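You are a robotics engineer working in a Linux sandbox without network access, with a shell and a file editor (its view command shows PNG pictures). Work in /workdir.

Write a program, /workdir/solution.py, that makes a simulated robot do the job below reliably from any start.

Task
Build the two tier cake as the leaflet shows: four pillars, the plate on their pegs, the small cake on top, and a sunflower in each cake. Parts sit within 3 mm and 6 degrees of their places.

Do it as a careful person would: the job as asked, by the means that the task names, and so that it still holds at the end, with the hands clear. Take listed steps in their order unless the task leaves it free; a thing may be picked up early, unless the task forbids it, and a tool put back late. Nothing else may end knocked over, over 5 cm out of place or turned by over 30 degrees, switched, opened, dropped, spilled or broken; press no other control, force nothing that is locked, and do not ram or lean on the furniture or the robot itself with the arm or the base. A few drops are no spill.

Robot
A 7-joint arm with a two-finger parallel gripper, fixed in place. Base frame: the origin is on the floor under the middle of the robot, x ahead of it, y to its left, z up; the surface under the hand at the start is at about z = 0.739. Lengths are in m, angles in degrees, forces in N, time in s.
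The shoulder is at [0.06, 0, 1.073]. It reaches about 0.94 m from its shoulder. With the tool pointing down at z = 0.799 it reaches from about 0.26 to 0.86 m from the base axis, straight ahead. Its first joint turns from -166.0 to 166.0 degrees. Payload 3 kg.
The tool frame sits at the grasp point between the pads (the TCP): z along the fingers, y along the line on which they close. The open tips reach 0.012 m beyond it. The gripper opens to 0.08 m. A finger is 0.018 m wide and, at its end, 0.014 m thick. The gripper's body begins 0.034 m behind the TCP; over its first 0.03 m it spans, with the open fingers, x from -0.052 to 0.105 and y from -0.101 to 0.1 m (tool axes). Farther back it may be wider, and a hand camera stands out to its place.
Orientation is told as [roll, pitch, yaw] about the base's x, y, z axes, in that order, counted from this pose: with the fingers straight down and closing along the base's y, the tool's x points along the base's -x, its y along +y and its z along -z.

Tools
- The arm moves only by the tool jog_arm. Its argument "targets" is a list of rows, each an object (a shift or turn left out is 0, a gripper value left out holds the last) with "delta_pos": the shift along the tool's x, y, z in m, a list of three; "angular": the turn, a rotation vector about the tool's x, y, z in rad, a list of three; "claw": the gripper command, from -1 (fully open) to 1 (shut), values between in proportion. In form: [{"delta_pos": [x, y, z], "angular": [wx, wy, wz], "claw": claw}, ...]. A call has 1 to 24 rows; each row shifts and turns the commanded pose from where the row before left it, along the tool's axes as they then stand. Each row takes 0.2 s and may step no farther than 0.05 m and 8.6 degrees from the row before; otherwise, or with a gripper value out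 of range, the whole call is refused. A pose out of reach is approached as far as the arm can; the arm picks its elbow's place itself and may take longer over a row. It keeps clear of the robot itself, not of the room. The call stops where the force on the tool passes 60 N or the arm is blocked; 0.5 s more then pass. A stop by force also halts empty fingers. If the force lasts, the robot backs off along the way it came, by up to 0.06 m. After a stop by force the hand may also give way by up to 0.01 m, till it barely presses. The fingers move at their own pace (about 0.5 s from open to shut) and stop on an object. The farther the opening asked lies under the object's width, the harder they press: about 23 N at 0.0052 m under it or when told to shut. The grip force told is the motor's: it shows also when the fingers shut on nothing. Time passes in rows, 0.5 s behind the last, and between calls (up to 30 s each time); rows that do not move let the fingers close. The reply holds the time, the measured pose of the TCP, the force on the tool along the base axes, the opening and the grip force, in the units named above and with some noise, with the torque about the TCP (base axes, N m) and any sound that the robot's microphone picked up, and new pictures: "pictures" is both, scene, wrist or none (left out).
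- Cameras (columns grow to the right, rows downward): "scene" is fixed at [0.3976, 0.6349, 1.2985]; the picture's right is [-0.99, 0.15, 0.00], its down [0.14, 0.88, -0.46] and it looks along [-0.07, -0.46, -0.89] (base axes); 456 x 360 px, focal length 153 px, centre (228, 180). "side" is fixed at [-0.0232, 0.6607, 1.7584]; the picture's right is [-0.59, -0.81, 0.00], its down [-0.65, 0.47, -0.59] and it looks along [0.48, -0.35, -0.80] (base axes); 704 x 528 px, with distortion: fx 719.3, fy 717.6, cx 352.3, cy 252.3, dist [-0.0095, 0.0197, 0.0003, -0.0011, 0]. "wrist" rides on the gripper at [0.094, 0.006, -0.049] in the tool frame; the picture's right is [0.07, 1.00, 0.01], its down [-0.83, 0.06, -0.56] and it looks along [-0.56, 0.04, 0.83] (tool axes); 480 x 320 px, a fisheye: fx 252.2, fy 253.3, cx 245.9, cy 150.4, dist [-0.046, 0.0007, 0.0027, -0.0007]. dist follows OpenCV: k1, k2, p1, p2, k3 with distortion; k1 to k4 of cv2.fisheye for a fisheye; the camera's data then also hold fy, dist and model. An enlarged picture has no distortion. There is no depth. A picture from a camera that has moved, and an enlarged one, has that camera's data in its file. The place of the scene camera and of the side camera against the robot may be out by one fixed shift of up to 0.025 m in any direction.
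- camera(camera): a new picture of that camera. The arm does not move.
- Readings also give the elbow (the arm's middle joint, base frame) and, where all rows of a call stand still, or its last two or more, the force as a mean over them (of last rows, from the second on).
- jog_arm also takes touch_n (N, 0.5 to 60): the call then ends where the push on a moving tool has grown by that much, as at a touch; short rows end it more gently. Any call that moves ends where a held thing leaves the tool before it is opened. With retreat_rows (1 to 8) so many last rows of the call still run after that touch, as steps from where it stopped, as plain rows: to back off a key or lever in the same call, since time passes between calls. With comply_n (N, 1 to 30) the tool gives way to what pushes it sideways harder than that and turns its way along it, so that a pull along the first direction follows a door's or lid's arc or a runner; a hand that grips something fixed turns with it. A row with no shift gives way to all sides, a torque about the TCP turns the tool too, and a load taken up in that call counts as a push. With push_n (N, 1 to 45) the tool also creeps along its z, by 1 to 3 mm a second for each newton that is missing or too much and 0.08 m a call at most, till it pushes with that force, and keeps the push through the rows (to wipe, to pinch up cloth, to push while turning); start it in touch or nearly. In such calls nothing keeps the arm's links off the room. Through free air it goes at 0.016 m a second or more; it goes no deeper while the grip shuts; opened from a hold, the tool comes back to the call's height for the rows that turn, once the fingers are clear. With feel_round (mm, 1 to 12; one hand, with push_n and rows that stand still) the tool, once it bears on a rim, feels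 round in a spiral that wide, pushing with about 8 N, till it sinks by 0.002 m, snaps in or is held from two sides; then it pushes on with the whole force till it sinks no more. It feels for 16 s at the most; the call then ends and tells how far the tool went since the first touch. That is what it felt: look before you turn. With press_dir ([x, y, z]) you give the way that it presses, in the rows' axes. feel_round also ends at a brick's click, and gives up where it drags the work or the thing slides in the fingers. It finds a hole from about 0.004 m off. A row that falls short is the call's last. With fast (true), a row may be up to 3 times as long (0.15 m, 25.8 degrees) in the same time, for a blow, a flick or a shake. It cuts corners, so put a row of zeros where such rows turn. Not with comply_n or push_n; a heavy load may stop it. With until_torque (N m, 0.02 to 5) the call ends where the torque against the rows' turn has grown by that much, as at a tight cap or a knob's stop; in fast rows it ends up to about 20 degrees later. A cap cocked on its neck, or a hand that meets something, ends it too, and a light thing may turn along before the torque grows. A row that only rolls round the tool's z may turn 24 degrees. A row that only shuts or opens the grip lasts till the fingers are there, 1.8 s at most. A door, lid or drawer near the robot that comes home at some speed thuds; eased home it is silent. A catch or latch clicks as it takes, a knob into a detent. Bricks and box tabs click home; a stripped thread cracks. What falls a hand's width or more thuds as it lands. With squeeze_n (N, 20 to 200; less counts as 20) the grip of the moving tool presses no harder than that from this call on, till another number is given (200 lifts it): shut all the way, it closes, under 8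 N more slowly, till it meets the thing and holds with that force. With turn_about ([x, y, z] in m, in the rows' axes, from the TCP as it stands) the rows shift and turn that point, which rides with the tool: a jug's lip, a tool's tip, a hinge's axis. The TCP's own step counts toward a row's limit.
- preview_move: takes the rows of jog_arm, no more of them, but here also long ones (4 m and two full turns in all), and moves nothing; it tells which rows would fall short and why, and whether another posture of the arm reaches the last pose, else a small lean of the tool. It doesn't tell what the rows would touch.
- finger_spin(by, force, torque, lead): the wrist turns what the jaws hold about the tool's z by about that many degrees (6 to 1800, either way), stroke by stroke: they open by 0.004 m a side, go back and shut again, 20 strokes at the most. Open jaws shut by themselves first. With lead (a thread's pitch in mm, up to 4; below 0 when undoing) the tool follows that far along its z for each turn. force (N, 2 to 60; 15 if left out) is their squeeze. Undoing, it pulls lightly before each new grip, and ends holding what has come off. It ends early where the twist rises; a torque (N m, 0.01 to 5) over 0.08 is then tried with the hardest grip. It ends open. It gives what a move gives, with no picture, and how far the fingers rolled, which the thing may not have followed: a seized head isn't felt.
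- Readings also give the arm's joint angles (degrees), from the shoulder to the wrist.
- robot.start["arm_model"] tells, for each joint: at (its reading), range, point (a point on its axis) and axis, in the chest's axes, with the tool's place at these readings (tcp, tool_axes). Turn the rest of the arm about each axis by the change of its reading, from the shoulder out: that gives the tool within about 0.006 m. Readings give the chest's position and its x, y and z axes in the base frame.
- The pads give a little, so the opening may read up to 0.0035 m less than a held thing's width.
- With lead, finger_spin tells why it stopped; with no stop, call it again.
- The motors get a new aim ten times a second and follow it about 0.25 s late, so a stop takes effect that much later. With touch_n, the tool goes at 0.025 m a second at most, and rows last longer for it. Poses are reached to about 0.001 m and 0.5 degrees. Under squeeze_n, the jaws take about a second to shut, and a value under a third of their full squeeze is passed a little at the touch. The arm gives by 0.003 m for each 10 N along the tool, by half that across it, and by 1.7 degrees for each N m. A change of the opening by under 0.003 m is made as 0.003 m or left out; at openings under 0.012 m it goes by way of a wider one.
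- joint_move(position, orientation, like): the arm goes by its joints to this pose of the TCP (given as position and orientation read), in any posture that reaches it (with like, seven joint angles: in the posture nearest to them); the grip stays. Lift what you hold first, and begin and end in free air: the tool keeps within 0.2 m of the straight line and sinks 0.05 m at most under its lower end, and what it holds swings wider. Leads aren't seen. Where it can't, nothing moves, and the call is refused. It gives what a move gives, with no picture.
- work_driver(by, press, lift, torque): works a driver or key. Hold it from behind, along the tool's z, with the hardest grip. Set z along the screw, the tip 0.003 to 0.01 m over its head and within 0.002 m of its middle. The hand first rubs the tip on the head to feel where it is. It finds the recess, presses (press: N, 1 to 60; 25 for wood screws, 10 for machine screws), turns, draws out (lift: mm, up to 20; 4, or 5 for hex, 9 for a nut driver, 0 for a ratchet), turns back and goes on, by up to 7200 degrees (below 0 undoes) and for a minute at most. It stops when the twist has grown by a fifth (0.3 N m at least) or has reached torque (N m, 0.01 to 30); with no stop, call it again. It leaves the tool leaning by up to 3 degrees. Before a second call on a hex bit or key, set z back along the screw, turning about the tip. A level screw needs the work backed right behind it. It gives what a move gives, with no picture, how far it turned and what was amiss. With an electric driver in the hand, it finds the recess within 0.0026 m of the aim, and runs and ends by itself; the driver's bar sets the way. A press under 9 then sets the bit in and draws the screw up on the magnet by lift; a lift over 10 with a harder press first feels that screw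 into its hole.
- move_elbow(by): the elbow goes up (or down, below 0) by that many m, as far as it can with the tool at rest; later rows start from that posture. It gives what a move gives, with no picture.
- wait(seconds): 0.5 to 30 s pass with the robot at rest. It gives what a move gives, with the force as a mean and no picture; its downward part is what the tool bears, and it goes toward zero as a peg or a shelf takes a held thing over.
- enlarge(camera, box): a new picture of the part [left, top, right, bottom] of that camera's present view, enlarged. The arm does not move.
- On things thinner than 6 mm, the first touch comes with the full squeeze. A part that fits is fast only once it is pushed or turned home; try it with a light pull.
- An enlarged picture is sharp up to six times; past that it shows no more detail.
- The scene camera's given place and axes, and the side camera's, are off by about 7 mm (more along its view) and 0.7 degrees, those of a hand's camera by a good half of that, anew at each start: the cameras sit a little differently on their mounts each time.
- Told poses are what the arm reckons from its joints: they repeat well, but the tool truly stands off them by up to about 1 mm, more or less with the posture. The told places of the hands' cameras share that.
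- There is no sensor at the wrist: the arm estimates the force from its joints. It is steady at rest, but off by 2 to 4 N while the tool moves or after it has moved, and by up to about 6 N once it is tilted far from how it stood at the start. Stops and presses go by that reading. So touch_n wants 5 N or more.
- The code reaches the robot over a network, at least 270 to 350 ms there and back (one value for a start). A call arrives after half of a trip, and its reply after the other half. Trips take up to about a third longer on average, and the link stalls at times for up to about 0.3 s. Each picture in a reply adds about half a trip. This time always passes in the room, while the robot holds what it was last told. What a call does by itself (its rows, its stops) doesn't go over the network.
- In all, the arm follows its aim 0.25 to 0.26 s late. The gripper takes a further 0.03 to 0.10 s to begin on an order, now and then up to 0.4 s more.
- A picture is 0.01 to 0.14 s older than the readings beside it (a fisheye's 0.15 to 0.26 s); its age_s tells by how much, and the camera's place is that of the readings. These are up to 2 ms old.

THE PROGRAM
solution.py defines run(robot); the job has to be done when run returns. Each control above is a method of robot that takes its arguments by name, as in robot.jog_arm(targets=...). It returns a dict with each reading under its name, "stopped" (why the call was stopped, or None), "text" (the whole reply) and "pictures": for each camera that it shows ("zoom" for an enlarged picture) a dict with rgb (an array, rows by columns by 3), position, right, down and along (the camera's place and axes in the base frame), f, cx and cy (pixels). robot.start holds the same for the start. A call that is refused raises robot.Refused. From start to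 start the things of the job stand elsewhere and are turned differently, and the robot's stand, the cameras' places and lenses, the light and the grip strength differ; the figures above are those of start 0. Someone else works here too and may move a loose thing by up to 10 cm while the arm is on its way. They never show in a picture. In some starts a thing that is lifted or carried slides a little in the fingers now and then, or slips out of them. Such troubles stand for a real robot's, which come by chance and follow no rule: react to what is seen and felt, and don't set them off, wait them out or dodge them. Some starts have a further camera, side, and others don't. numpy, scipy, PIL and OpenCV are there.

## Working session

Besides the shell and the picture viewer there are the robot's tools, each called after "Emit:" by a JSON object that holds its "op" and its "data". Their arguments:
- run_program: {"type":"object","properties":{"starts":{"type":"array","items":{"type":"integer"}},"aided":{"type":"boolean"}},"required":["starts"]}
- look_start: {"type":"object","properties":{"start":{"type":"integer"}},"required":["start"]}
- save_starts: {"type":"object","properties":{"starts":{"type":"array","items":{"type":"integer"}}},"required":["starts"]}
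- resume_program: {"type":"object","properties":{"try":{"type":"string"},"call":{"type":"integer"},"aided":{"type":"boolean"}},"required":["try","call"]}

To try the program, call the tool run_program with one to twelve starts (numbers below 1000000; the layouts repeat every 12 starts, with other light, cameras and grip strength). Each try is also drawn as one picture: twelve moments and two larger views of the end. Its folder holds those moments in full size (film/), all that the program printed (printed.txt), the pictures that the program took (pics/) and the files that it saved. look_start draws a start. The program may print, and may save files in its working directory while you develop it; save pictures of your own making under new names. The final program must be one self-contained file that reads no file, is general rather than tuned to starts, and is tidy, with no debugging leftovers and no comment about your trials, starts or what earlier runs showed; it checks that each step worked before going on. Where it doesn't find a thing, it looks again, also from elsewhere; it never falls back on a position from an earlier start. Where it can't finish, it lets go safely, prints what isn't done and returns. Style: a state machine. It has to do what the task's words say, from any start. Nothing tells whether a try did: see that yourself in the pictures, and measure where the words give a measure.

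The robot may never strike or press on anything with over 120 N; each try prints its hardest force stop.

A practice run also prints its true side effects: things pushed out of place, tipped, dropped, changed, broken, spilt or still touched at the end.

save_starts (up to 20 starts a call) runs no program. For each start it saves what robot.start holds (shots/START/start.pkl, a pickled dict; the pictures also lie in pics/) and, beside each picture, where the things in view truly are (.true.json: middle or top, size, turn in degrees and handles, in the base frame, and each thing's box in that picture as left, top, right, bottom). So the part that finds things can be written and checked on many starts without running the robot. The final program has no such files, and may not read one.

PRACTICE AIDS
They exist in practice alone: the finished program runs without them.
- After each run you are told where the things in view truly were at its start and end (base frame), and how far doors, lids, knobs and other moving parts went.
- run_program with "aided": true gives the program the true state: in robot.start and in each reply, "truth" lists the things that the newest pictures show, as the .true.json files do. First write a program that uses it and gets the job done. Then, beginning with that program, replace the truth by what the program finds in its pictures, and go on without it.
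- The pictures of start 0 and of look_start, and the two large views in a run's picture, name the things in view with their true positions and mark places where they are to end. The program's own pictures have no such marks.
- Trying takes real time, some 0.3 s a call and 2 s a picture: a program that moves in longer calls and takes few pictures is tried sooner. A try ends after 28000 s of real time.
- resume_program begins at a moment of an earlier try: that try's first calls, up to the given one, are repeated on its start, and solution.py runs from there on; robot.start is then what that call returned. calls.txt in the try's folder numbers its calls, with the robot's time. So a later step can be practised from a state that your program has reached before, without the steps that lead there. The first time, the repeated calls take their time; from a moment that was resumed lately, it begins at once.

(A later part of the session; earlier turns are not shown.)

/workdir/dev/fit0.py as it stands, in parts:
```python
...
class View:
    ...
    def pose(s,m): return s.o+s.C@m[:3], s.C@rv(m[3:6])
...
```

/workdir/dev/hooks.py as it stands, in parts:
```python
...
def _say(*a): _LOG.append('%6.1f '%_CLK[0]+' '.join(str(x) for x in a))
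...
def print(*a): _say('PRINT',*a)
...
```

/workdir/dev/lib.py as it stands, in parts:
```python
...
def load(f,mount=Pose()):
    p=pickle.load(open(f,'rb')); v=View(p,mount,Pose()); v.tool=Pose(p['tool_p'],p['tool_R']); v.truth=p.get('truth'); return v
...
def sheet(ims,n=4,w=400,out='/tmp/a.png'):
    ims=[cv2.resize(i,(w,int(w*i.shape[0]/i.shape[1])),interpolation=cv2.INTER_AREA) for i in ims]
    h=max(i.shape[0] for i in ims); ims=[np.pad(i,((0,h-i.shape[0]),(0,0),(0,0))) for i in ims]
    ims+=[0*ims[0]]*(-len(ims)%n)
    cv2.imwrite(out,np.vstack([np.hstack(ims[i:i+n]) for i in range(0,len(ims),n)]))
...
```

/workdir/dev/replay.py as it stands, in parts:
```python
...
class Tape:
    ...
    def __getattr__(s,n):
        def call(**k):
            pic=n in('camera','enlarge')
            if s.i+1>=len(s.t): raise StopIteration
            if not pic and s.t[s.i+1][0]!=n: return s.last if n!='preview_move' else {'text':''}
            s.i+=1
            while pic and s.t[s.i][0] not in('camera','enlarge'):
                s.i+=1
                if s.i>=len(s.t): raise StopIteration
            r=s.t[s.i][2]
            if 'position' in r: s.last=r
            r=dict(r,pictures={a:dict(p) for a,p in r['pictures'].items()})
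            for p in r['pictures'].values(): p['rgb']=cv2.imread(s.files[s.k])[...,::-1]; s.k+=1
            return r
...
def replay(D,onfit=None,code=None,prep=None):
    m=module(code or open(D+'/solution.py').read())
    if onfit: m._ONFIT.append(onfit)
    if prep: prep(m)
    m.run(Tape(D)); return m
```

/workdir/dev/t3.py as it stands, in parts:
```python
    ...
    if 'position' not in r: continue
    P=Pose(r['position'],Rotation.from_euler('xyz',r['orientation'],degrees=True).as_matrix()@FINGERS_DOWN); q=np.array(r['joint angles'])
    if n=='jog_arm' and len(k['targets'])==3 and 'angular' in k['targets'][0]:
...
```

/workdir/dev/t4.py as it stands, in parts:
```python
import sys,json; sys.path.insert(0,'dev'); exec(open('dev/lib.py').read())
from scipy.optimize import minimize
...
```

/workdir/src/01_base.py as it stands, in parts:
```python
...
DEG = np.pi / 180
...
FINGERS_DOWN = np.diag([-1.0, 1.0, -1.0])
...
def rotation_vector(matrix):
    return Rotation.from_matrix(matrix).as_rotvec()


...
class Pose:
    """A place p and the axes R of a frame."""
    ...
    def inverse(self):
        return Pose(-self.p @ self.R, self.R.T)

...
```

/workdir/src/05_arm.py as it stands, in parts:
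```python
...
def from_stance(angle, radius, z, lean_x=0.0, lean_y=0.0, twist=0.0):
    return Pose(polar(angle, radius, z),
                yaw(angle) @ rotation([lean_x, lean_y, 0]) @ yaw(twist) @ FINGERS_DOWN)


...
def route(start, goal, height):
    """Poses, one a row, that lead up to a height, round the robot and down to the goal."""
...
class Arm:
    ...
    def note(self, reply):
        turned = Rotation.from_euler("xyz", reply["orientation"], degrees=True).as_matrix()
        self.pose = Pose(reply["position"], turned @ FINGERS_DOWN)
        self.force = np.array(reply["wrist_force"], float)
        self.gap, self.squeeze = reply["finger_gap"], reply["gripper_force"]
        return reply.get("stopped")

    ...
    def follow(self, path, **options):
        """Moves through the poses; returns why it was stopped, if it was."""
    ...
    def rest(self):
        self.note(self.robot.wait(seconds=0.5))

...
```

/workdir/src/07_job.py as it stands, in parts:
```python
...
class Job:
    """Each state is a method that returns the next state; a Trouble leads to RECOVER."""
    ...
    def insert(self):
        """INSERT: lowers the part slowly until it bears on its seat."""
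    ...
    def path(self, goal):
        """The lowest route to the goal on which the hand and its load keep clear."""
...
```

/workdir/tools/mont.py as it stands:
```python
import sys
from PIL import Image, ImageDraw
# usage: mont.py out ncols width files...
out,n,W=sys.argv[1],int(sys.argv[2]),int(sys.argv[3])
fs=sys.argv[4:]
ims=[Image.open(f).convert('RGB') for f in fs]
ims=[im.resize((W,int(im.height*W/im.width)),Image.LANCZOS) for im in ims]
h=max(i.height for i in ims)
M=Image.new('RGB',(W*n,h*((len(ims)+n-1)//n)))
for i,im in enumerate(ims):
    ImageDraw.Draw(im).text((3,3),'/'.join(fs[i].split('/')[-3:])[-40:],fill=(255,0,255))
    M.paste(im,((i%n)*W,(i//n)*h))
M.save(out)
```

View /tmp/b.png

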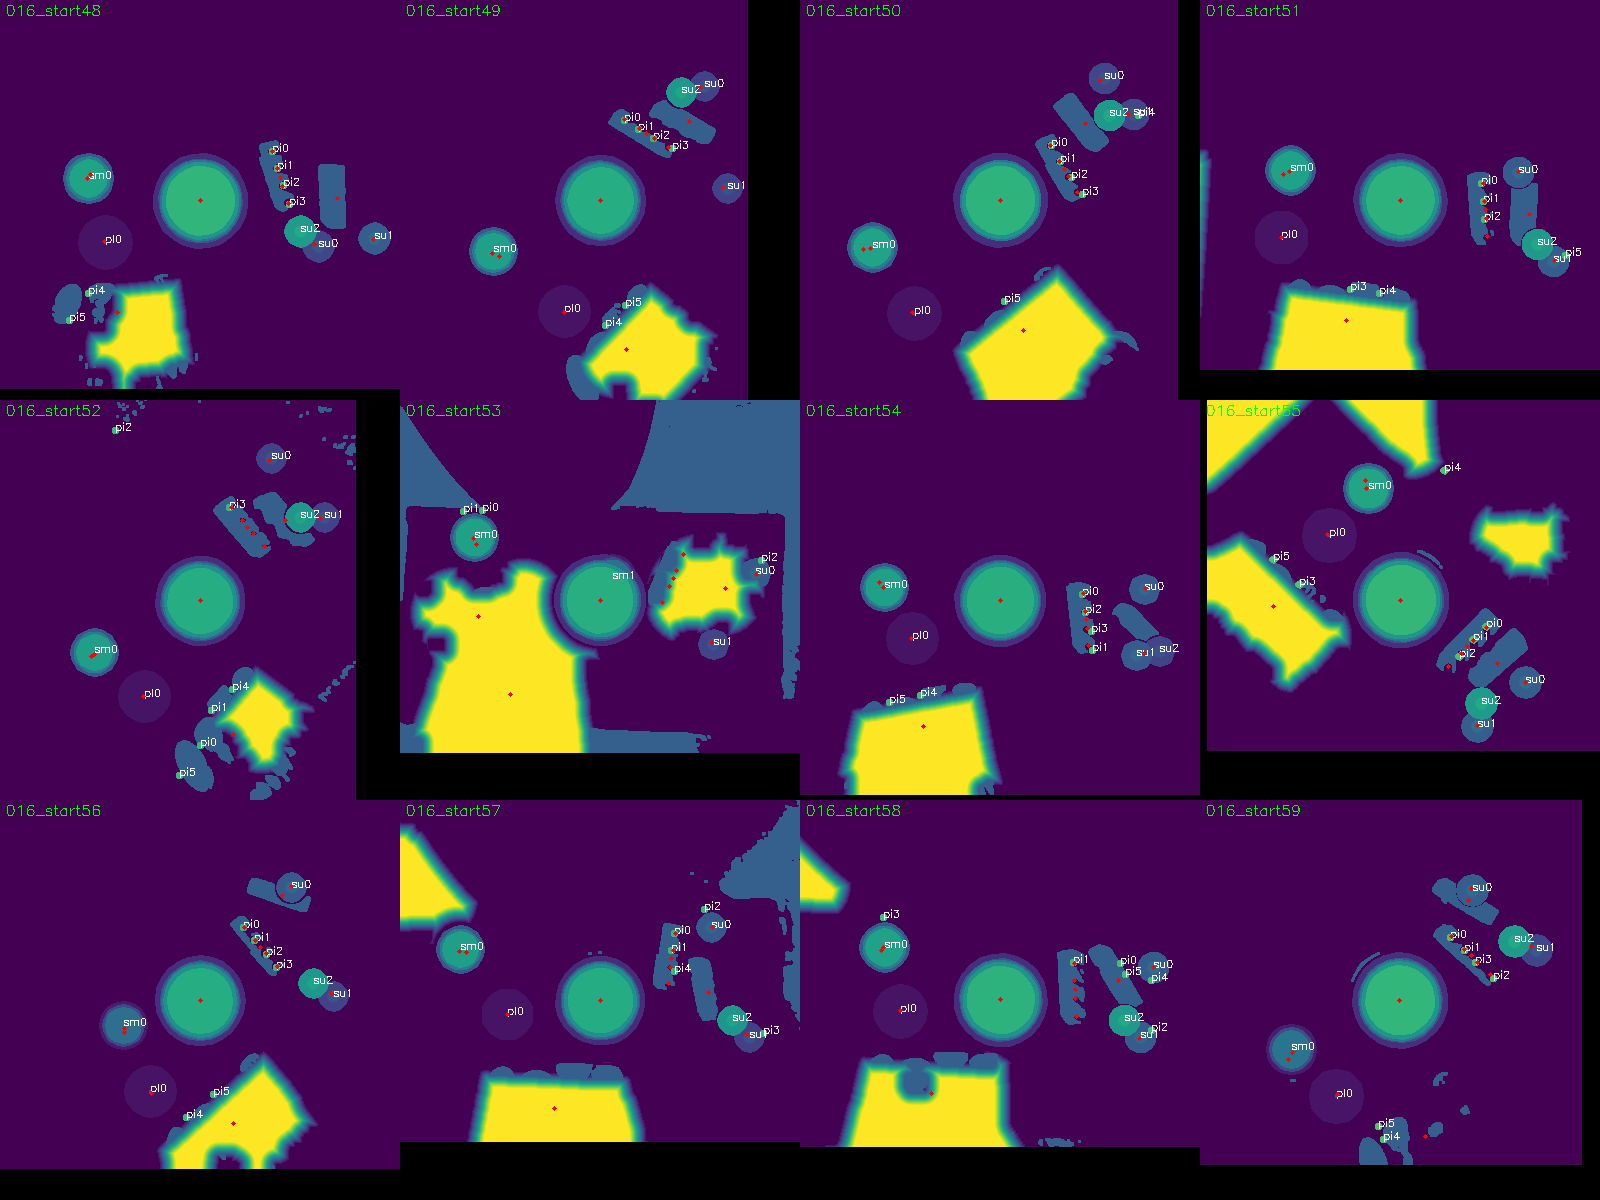

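```bash
cd /workdir && cat > dev/t5.py <<'E'
import sys; sys.path.insert(0,'dev'); exec(open('dev/lib.py').read())
from replay import *
data={}
for s in range(48,60):
    def prep(m):
        def find(j): data[s]=([(dict(rgb=v.rgb.astype(np.uint8),position=v.pose.p,right=v.pose.R[:,0],down=v.pose.R[:,1],along=v.pose.R[:,2],f=v.lens.focal[0],fy=v.lens.focal[1],cx=v.lens.centre[0]+.5,cy=v.lens.centre[1]+.5,dist=v.lens.fisheye,model='fisheye'),v.free) for v in j.chart.views],j.table,j.scale,j.cake.p,dict(m._TRUTH)); raise StopIteration
        m.Job.find=find
    replay(f'runs/016_start{s}',None,None,prep)
pickle.dump(data,open('dev/sweeps.pkl','wb'))
sheet([data[s][0][k][0]['rgb'][...,::-1] for s,k in((53,1),(53,4),(52,1),(58,1),(59,3),(55,3))],3,520)
T=pickle.load(open('runs/016_start49/tape.pkl','rb'))
for i,(n,k,r) in enumerate(T):
    if 'position' in r and (i>44 or i%5==0): print(i,r['position'],r['joint angles'],r['stopped'] or '')
T=pickle.load(open('runs/016_start48/tape.pkl','rb')); B=None
for i,(n,k,r) in enumerate(T):
    if 'position' in r: P=Pose(r['position'],Rotation.from_euler('xyz',r['orientation'],degrees=True).as_matrix()@FINGERS_DOWN)
    elif r['pictures']:
        p=list(r['pictures'].values())[0]; C=Pose(p['position'],np.array([p['right'],p['down'],p['along']]).T); B=B or P.inverse()@C
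        d=(P@B).inverse()@C
        if i>50: print(i,d.p*1e3,rotation_vector(d.R)/DEG,p.get('age_s'))
E
python dev/t5.py
```

```text
0 [0.4125, 0.2551, 1.0762] [33.8, -19.6, 2.0, 138.8, 0.8, 60.9, 35.3] 
10 [0.2643, 0.5002, 1.0349] [52.7, 0.8, 15.1, 123.2, -0.4, 55.8, 0.0] 
15 [0.311, 0.4867, 0.9421] [40.8, 12.9, 16.4, 123.0, 26.0, 52.1, -28.3] 
25 [0.2402, 0.4938, 0.9398] [49.1, 7.2, 20.9, 131.4, -4.2, 41.7, -85.1] 
30 [0.241, 0.4976, 1.039] [43.1, -1.2, 26.7, 124.9, 0.7, 56.2, -78.5] 
35 [0.3715, 0.2175, 1.1253] [22.4, -32.5, 10.6, 141.6, 6.1, 70.7, -5.6] 
45 [0.3373, 0.2314, 0.9749] [91.5, -39.3, -54.3, 157.2, -38.6, 55.2, 29.0] 
47 [0.4166, 0.0495, 0.9764] [65.6, -45.5, -59.7, 156.4, -45.3, 60.3, 33.9] 
49 [0.5814, 0.2405, 0.975] [137.6, -31.9, -106.9, 117.5, -36.5, 58.2, 24.7] 
51 [0.4676, 0.4042, 0.9751] [156.5, -34.6, -104.8, 117.1, -40.0, 60.0, 26.7] 
53 [0.1259, 0.4725, 0.9765] [163.7, -26.5, -80.3, 137.4, -33.4, 52.2, 24.7] 
55 [-0.0724, 0.4568, 0.9753] [148.7, -6.2, -42.5, 139.4, -6.2, 45.2, 4.6] 
57 [-0.0029, 0.6055, 0.9742] [128.3, 19.6, -34.7, 111.3, 13.8, 53.3, -9.6] 
59 [0.1958, 0.5918, 0.9754] [117.3, 21.5, -43.5, 111.5, 18.5, 54.1, -12.1] 
61 [0.0381, 0.6995, 0.9754] [117.7, 36.4, -33.2, 86.7, 21.3, 63.3, -11.6] 
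63 [-0.1459, 0.6677, 0.9746] [118.2, 32.4, -13.7, 87.7, 8.0, 60.9, -4.8] stopped in row 8: the arm was blocked (arm near the robot's body); the commanded pose is now the measured one
51 [-0.51  0.3  -0.17] [-0.08 -0.03  0.05] 0.172
53 [-0.38  0.45  0.33] [-0.13 -0.    0.14] 0.177
55 [-0.03  0.35  0.16] [-0.02  0.03  0.15] 0.19
57 [-0.17  0.34 -0.37] [-0.14  0.    0.15] 0.195
59 [ 0.06  0.22 -0.27] [-0.04  0.08  0.08] 0.183
61 [ 0.13 -0.08 -0.33] [-0.11  0.07  0.04] 0.178
63 [0.16 0.3  0.01] [-0.1   0.    0.12] 0.177
65 [-0.29  0.34 -0.38] [-0.04  0.02  0.08] 0.183
67 [-0.65  0.73 -0.37] [-0.11  0.05  0.08] 0.186
69 [-0.19  0.19  0.1 ] [-0.02  0.07  0.09] 0.198
```

View /tmp/a.png

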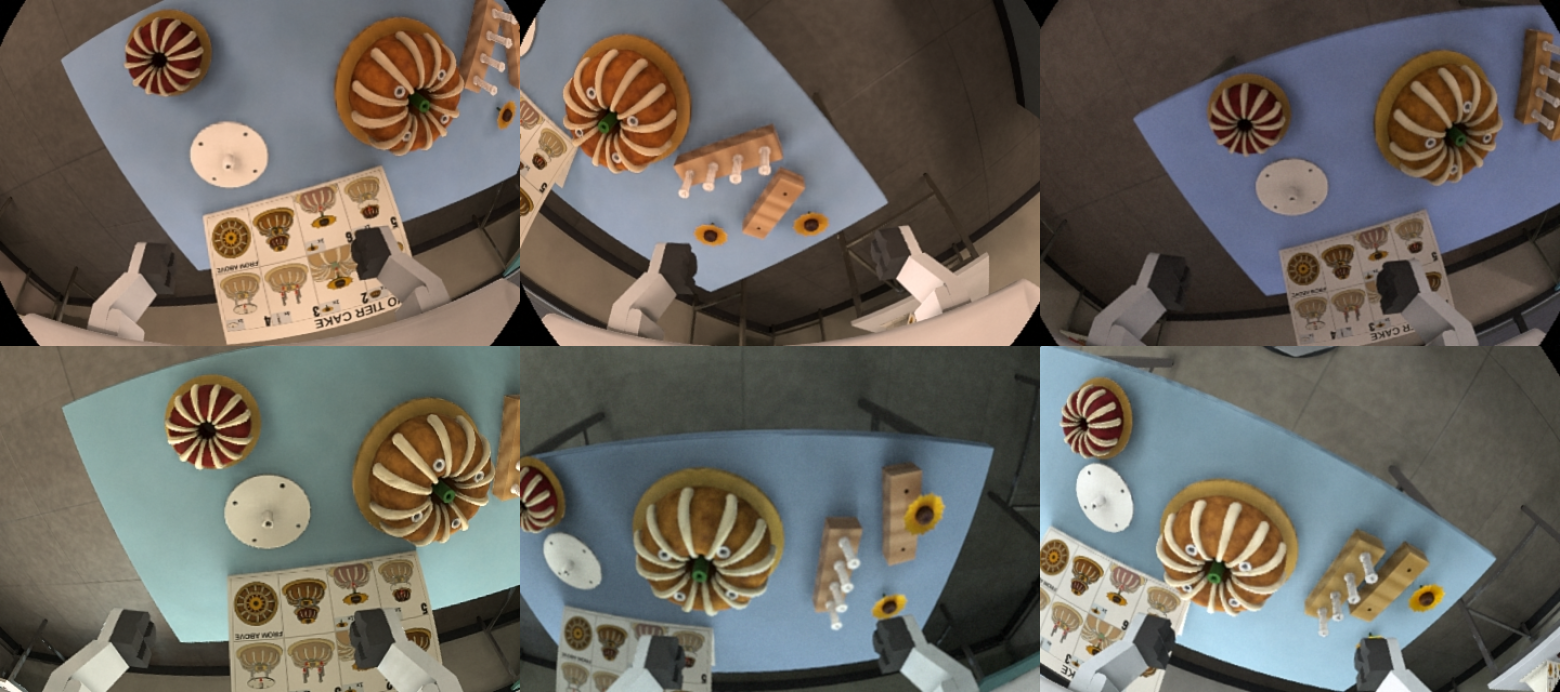

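```bash
cd /workdir && cat > dev/d2.py <<'E'
def _survey(j):
    a=j.arm; r=j.robot
    def q(tag): x=r.tape[-1][2]; _say('Q',tag,x['joint angles'],x['elbow'],x['position'],x['orientation'],x['stopped'])
    def jm(*st):
        g=from_stance(*st); e=Rotation.from_matrix(g.R@FINGERS_DOWN).as_euler('xyz',degrees=True)
        try: a.note(r.joint_move(position=g.p.tolist(),orientation=e.tolist(),like=[st[0]/DEG,0,0,120,0,60,-(st[5] if len(st)>5 else 0)/DEG])); q('jm %s'%g.p.round(4).tolist())
        except r.Refused as x: _say('Q refused',x)
    jm(123*DEG,.38,1.12)
    for k in range(3): a.rest(); q('rest')
    a.follow(route(a.pose,from_stance(40*DEG,.36,.975),0)); q('rows')
    for k in range(3): a.rest(); q('rest')
    a.note(r.move_elbow(by=.1)); q('elbow'); _say('Q',r.tape[-1][2]['text'][:100].replace('\n',' '))
    a.follow(route(a.pose,from_stance(25*DEG,.6,.975),0)); q('rows')
    a.note(r.move_elbow(by=.1)); q('elbow')
    jm(92*DEG,.7,.975); jm(108*DEG,.7,.975); jm(115*DEG,.7,.975); jm(100*DEG,.8,.9,0,-.35,np.pi); jm(68*DEG,.52,1.0); jm(68*DEG,.52,1.02)
    _say('Q',{k:(p['position']) for k,p in r.start['pictures'].items()})
Job.survey=_survey
E
./mk dev/d2.py; python tools/mont.py /tmp/a.png 2 500 $(ls runs/016_start49/film/* | tail -2); grep -h position -A4 runs/016_start49/pics/000_s*.json | tr -d ' \n' | cut -c1-400
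```

```text
{"position":[0.3968,0.633,1.3033],"right":[-0.9827,0.1854,0.0],"down":[0.1581,0.8378,-0.5227],"along":[-0.0969,-0.5136,-0.8525],"f":152.8,"cx":228.0,"cy":180.0,"age_s":0.041}--{"position":[-0.4831,0.5294,1.6283],"right":[-0.0411,-0.9992,0.0],"down":[-0.7402,0.0305,-0.6717],"along":[0.6711,-0.0276,-0.7409],"f":575.5,"cx":333.8,"cy":268.0,"fy":575.3,"dist":[0.0161,-0.0148,0.001,-0.0008,0],"model":"r
```

Emit:
{"op": "run_program", "data": {"starts": [49], "aided": true}}

```text
start 49: the program ran to its end; ended at 35 s after 18 calls; force stops 0; side effects: none; picture: runs/017_start49/film.png
truly, at the start (base frame, m): large lemon ring cake middle [0.258, 0.486, 0.792], turned -120.0 degrees; white cake pillar middle [0.016, 0.559, 0.799], turned 161.0 degrees; white cake pillar middle [0.043, 0.603, 0.799], turned -120.0 degrees; white cake pillar middle [0.071, 0.647, 0.799], turned 130.0 degrees; white cake pillar middle [0.098, 0.691, 0.799], turned 61.0 degrees; sunflower pick middle [-0.081, 0.785, 0.771], turned 35.0 degrees; white separator plate middle [0.593, 0.377, 0.764], turned -36.0 degrees; red velvet top tier middle [0.416, 0.163, 0.801], turned 147.0 degrees; sunflower pick middle [0.218, 0.854, 0.771], turned 47.0 degrees; round riser middle [0.425, 0.184, 0.76], turned -22.0 degrees
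truly, at the end (base frame, m): large lemon ring cake middle [0.258, 0.486, 0.792], turned -120.0 degrees; white cake pillar middle [0.016, 0.559, 0.799], turned 161.0 degrees; white cake pillar middle [0.043, 0.603, 0.799], turned -120.0 degrees; white cake pillar middle [0.071, 0.647, 0.799], turned 130.0 degrees; white cake pillar middle [0.098, 0.691, 0.799], turned 61.0 degrees; sunflower pick middle [-0.081, 0.785, 0.771], turned 35.0 degrees; white separator plate middle [0.593, 0.377, 0.764], turned -36.0 degrees; red velvet top tier middle [0.416, 0.163, 0.801], turned 147.0 degrees; sunflower pick middle [0.218, 0.854, 0.771], turned 47.0 degrees; pillar block middle [0.057, 0.625, 0.764], turned -32.0 degrees; round riser middle [0.425, 0.184, 0.76], turned -22.0 degrees; flower block middle [0.022, 0.752, 0.764], turned -30.0 degrees
```

```bash
cd /workdir && D=$(ls -d runs/* | tail -1); grep -A12 'CRASH' $D/log.txt;  grep ' Q ' $D/log.txt | cut -c1-260
```

```text
   0.0 Q refused it found no way there; nothing moved
   1.9 Q rest [33.8, -19.6, 2.0, 138.8, 0.8, 60.9, 35.3] [0.0351, -0.013, 1.3979] [0.4124, 0.2552, 1.0762] [0.0, 0.0, 0.0] None
   3.2 Q rest [33.8, -19.6, 2.0, 138.8, 0.8, 60.9, 35.3] [0.0351, -0.013, 1.3979] [0.4124, 0.2552, 1.0762] [0.0, 0.0, 0.0] None
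   4.5 Q rest [33.8, -19.6, 2.0, 138.8, 0.8, 60.9, 35.3] [0.0351, -0.013, 1.3979] [0.4124, 0.2552, 1.0762] [0.0, 0.0, 0.0] None
   7.0 Q rows [41.2, -25.0, -1.3, 159.8, -0.9, 45.4, 0.5] [0.017, -0.0401, 1.394] [0.3355, 0.2308, 0.9753] [-0.1, 0.1, 40.2] None
   8.3 Q rest [41.2, -25.0, -1.3, 159.8, -0.9, 45.4, 0.5] [0.017, -0.0401, 1.394] [0.3356, 0.2309, 0.9754] [-0.1, 0.2, 40.1] None
   9.7 Q rest [41.2, -25.0, -1.3, 159.8, -0.9, 45.4, 0.5] [0.017, -0.0401, 1.394] [0.3356, 0.2309, 0.9754] [-0.1, 0.1, 40.1] None
  11.0 Q rest [41.2, -25.0, -1.3, 159.8, -0.9, 45.4, 0.5] [0.017, -0.0401, 1.394] [0.3356, 0.2309, 0.9754] [-0.1, 0.1, 40.1] None
  12.1 Q elbow [41.2, -25.0, -1.3, 159.8, -0.9, 45.4, 0.5] [0.017, -0.0401, 1.394] [0.3356, 0.2309, 0.9754] [-0.1, 0.1, 40.1] None
  12.1 Q clock: 12.1 position: [0.3356, 0.2309, 0.9754] orientation: [-0.1, 0.1, 40.1] wrist_force: [-0.5, 1.
  14.9 Q rows [31.6, 15.0, -7.0, 113.7, 2.4, 51.7, -1.9] [0.202, 0.076, 1.357] [0.6037, 0.2533, 0.975] [0.1, 0.2, 25.3] None
  16.0 Q elbow [31.7, 15.0, -7.1, 113.7, 2.4, 51.7, -1.4] [0.202, 0.076, 1.357] [0.6037, 0.2534, 0.9749] [0.1, 0.2, 24.8] None
  19.4 Q jm [0.0356, 0.6996, 0.975] [89.6, 32.0, 2.7, 87.3, -1.5, 61.0, 1.0] [0.057, 0.2371, 1.297] [0.0371, 0.6995, 0.9749] [0.1, 0.2, 91.7] None
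  20.9 Q jm [-0.1563, 0.6657, 0.975] [105.8, 31.8, 2.6, 87.6, -1.5, 60.7, 0.6] [-0.008, 0.2259, 1.2979] [-0.1556, 0.6656, 0.9751] [0.1, 0.0, 108.2] None
  22.3 Q jm [-0.2358, 0.6344, 0.975] [112.5, 31.8, 3.0, 87.5, -1.7, 60.8, 0.6] [-0.0351, 0.2168, 1.2979] [-0.2354, 0.6337, 0.9754] [0.1, 0.1, 115.2] None
  28.2 Q jm [-0.0789, 0.7878, 0.9] [97.0, 47.5, 3.9, 79.0, -4.4, 33.6, -177.6] [0.0191, 0.286, 1.2259] [-0.0789, 0.7877, 0.8998] [-0.2, 20.0, -80.2] None
  33.4 Q jm [0.2548, 0.4821, 1.0] [73.6, 0.2, -5.6, 129.6, 0.1, 50.1, -0.1] [0.0909, 0.077, 1.3892] [0.2551, 0.4822, 0.9999] [0.1, -0.1, 68.0] None
  34.5 Q jm [0.2548, 0.4821, 1.02] [73.4, -1.5, -5.4, 128.3, -0.1, 53.1, 0.0] [0.089, 0.0689, 1.391] [0.2546, 0.4817, 1.0204] [0.1, -0.1, 68.1] None
  34.5 Q {'scene': array([0.4 , 0.63, 1.3 ]), 'wrist': array([0.32, 0.26, 1.12]), 'side': array([-0.48,  0.53,  1.63])}
```

View /tmp/a.png

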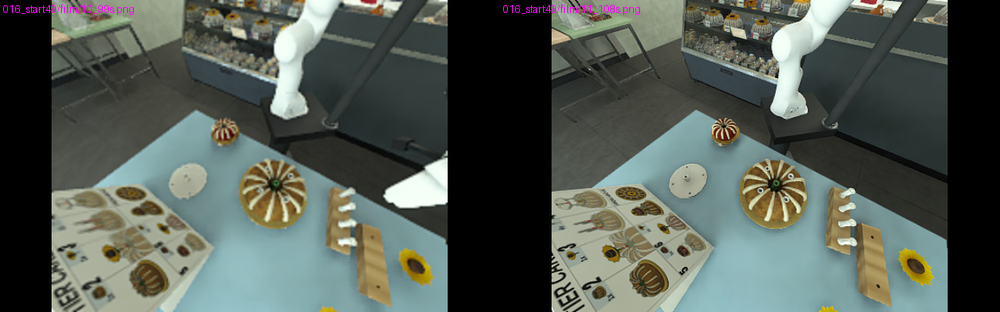

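```bash
cd /workdir && ls && wc -l src/*.py dev/*.py tools/*.py && cat mk && cat src/01_base.py src/02_shapes.py
```

```text
dev
mk
pics
runs
shots
solution.py
src
start0
tools
   116 src/01_base.py
   115 src/02_shapes.py
   209 src/03_sight.py
   130 src/04_find.py
   137 src/05_arm.py
   117 src/06_plan.py
   327 src/07_job.py
    68 dev/base.py
    25 dev/col.py
     8 dev/d1.py
    17 dev/d2.py
    25 dev/e1.py
     8 dev/e10.py
    32 dev/e2.py
    24 dev/e3.py
    28 dev/e4.py
    25 dev/e5.py
    41 dev/e6.py
    20 dev/e7.py
    26 dev/e8.py
    10 dev/e9.py
    54 dev/fit0.py
    72 dev/hooks.py
    36 dev/lib.py
    15 dev/prof.py
    52 dev/prof2.py
    31 dev/replay.py
    16 dev/t1.py
    16 dev/t2.py
    23 dev/t3.py
    12 dev/t4.py
    20 dev/t5.py
    17 tools/chart.py
     5 tools/ed.py
    13 tools/mont.py
    12 tools/show.py
    15 tools/summ.py
  1917 total
#!/bin/bash
cd /workdir; cat src/*.py dev/hooks.py "$@" > solution.py; python -c "import solution"
"""Builds the two tier cake: sunflower, four pillars, plate, small cake, sunflower.

Everything is measured with the wrist camera. A sweep over the table finds the things roughly by
their colours; their outlines, fitted in enlarged pictures, then give their poses on the table, in
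the hand and on the cake. The state machine at the end of the file (class Job) takes each part
through FIND, PICK, CARRY, INSERT, RELEASE and VERIFY, and goes back wherever a check fails.
"""
from dataclasses import dataclass, replace

import cv2
import numpy as np
from scipy import ndimage
from scipy.spatial.transform import Rotation

# ------------------------------------------------------------------------------------- geometry

MM = 0.001
DEG = np.pi / 180
X, Y, UP = np.eye(3)
FINGERS_DOWN = np.diag([-1.0, 1.0, -1.0])
SHOULDER = np.array([0.06, 0.0, 1.073])


class Trouble(Exception):
    """A step did not go as it should."""


def rotation(vector):
    return Rotation.from_rotvec(vector).as_matrix()


def rotation_vector(matrix):
    return Rotation.from_matrix(matrix).as_rotvec()


def yaw(angle):
    c, s = np.cos(angle), np.sin(angle)
    return np.array([[c, -s, 0.0], [s, c, 0.0], [0.0, 0.0, 1.0]])


def norm(vectors):
    return np.linalg.norm(vectors, axis=-1)


def unit(vectors):
    return vectors / (norm(vectors)[..., None] + 1e-12)


def swing(a, b):
    """The shortest turn from direction a to direction b, as a rotation vector."""
    normal = np.cross(a, b)
    return unit(normal) * np.arctan2(norm(normal), a @ b)


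def wrap(angle, period=2 * np.pi):
    return (angle + period / 2) % period - period / 2


def bearing(point):
    return np.arctan2(point[1], point[0] - SHOULDER[0])


def reach(point):
    return norm((point - SHOULDER)[:2])


def polar(angle, radius, z):
    return np.array([SHOULDER[0] + radius * np.cos(angle), radius * np.sin(angle), z])


def circle(count, start=0.0):
    angles = start + np.arange(count) * 2 * np.pi / count
    return np.stack([np.cos(angles), np.sin(angles), np.zeros(count)], axis=1)


def lattice(low, high, step=np.inf):
    """Points that fill a box; its corners alone when no step is given."""
    axes = [np.linspace(a, b, 2 + int(abs(b - a) / step)) for a, b in zip(low, high)]
    return np.stack(np.meshgrid(*axes), axis=-1).reshape(-1, 3)


class Pose:
    """A place p and the axes R of a frame."""

    def __init__(self, p=(0, 0, 0), R=None):
        self.p = np.array(p, float)
        self.R = np.eye(3) if R is None else R

    def __matmul__(self, other):
        return Pose(self.outward(other.p), self.R @ other.R)

    def inverse(self):
        return Pose(-self.p @ self.R, self.R.T)

    def outward(self, points):
        return points @ self.R.T + self.p

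    def inward(self, points):
        return (points - self.p) @ self.R

    def shifted(self, by):
        return Pose(self.p + by, self.R)

    @property
    def axis(self):
        return self.R[:, 2]

    @property
    def tilt(self):
        return np.arccos(np.clip(self.R[2, 2], -1, 1))

    @property
    def heading(self):
        return np.arctan2(self.R[1, 0] - self.R[0, 1], self.R[0, 0] + self.R[1, 1])


# --------------------------------------------------------------------------------------- shapes
# Sizes are those of the nominal kit, in mm; the scale of the kit at hand is measured.

TINTS = {
    "white": lambda r, g, b: 2 * np.minimum(r, b) - np.maximum(r, b),
    "dark": lambda r, g, b: -(r + g) / 2,
    "green": lambda r, g, b: 1.5 * g - r,
    "yellow": lambda r, g, b: 1.5 * g - b,
    "warm": lambda r, g, b: r - b,
    "red": lambda r, g, b: r - 1.5 * g,
}


@dataclass(frozen=True, eq=False)
class Turned:
    """A solid of revolution that has more of a tint than what lies behind it."""
    profile: tuple               # (radius, height) from the foot up; a single pair is a disc
    tint: str
    shown: tuple = (-999, 999)   # the heights between which its outline counts
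    rough: float = 0.0           # how far the true outline strays from the smooth one
    at: Pose = Pose()            # its pose within the thing, in nominal metres

    def corners(self):
        first, last = self.profile[0][1], self.profile[-1][1]
        return np.array([(0, first), *self.profile, (0, last + 1e-3)]).T * MM

    def hull(self):
        return self.at.outward(np.vstack([(r + self.rough) * circle(24) + z * UP
                                          for r, z in self.profile]) * MM)

    def outline(self, eye):
        """Points of the silhouette seen from the eye, and their outward normals."""
        eye = self.at.inward(eye)
        r, z = self.corners()
        lengths = np.hypot(np.diff(r), np.diff(z))
        out, up = np.diff(z) / lengths, -np.diff(r) / lengths
        pieces = []
        for k in range(1, len(r) - 1):
            ring = circle(int(24 + r[k] / (0.4 * MM)))
            points = r[k] * ring + z[k] * UP
            below, above = out[k - 1] * ring + up[k - 1] * UP, out[k] * ring + up[k] * UP
            rim = ((eye - points) * below).sum(1) * ((eye - points) * above).sum(1) < 0
            across = ring if len(self.profile) == 1 else below + above
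            pieces.append((points[rim], np.cross(UP, ring)[rim], across[rim]))
        for k in np.flatnonzero(out > 0.01):
            graze = (r[k] - up[k] * (eye[2] - z[k]) / out[k]) / (norm(eye[:2]) + 1e-9)
            for side in (-1, 1) if abs(graze) < 1 else ():
                way = yaw(np.arctan2(eye[1], eye[0]) + side * np.arccos(graze)) @ X
                a, b = r[k] * way + z[k] * UP, r[k + 1] * way + z[k + 1] * UP
                points = np.linspace(a, b, 3 + int(lengths[k] / (1.5 * MM)))[1:-1]
                pieces.append(np.broadcast_arrays(points, b - a, out[k] * way + up[k] * UP))
        points, along, across = (np.vstack(column) for column in zip(*pieces))
        normals = unit(np.cross(points - eye, along))
        normals *= np.sign((normals * across).sum(1))[:, None]
        depths = np.linspace(-1, 1, 60)[:, None, None] * np.hypot(r.max(), np.ptp(z))
        rays = points + 0.5 * MM * normals + depths * unit(points - eye)
        covered = (norm(rays[..., :2]) < np.interp(rays[..., 2], z, r, 0, 0)).any(0)
        keep = ~covered & (points[:, 2] > self.shown[0] * MM) & (points[:, 2] < self.shown[1] * MM)
        return self.at.outward(points[keep]), normals[keep] @ self.at.R.T


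@dataclass(frozen=True, eq=False)
class Petals(Turned):
    """A ring of eleven pointed petals; the profile runs from a petal's shoulders to its tip."""
    half_width: float = 0.0

    def outline(self, eye):
        (base, low), (tip, high) = self.profile
        ends = np.array([[(base, side * self.half_width, low), (tip, 0, high)] @ yaw(k * 2 * np.pi / 11)
                         for k in range(11) for side in (-1, 1)]) * MM
        shoulders, tips = self.at.outward(np.repeat(ends, 6, axis=0)).swapaxes(0, 1)
        points = shoulders + np.tile(np.linspace(0, 0.85, 6), len(ends))[:, None] * (tips - shoulders)
        normals = unit(np.cross(points - eye, tips - shoulders))
        return points, normals * np.sign((normals * (tips - tips.mean(0))).sum(1))[:, None]


def placed(shape, pose):
    return tuple(replace(solid, at=pose @ solid.at) for solid in shape)


PEG_CIRCLE = 63 * MM * circle(4)


def four(shape):
    return sum((placed(shape, Pose(point)) for point in PEG_CIRCLE), ())


TUBE = (Turned(((11.6, -14), (11.6, -0.3)), "green", shown=(-13, 1)),)
SOCKET = (Turned(((10.1, -3), (10.1, 0)), "white", shown=(-0.5, 1)), Turned(((5, -2),), "dark"))
LARGE_CAKE = TUBE + four(SOCKET)
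HEART = (Turned(((17.1, 36.7), (17.1, 46.4), (15.6, 49.3), (12, 50.2), (2, 51.3)), "dark"),)
ROUND_FLOWER = HEART + (Turned(((40.7, 41),), "yellow", rough=3.5),)
FLOWER_SHAPE = HEART + (
    Petals(((40.25, 41.05), (45.15, 42.05)), "yellow", half_width=5),
    Petals(((38.85, 41), (41.75, 41.45)), "yellow", half_width=3.6, at=Pose(R=yaw(np.pi))))
PILLAR_SHAPE = (Turned(((3, 0), (4.5, 2), (4.5, 32.4), (10.1, 32.4), (10.1, 35.6), (7.7, 40.5),
                        (7.7, 84), (10.1, 87.5), (10.1, 91.3), (3.7, 91.3), (3.7, 96), (2.8, 97.6)),
                       "white"),)
PLATE_RIM = (Turned(((78.4, 0.5), (78.4, 6)), "white"),)
PLATE_SHAPE = PLATE_RIM + four((Turned(((4.25, 6),), "dark"),)) + (Turned(((3.9, 35),), "dark"),)
SMALL_CAKE_SHAPE = (Turned(((72.7, 0), (72.7, 2.7), (61, 2.7), (63, 25), (55, 45), (36, 56)), "warm",
                           shown=(-1, 2.8)),
                    Turned(((57.3, 2.8), (58.8, 12), (57.5, 22), (54.7, 32), (48.5, 40)), "red",
                           shown=(0, 14), rough=1))
LARGE_CAKE_BODY = Turned(((138, -95), (122, -76), (118, -56), (112, -37), (100, -18), (75, 0)), "warm")
LARGE_CAKE_HEIGHT = 95.3 * MM


def finger_hulls(gap):
    """The tip and the shank of either finger, in the tool frame."""
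    tip = lattice((-10, -1, -10), (10, 16, 13))
    shank = np.vstack([lattice((-10, 7, -9), (10, 17, -9)), lattice((-13, 14, -36), (13, 40, -36))])
    return [(part * MM + gap / 2 * Y) * (1, side, 1) for side in (-1, 1) for part in (tip, shank)]
```

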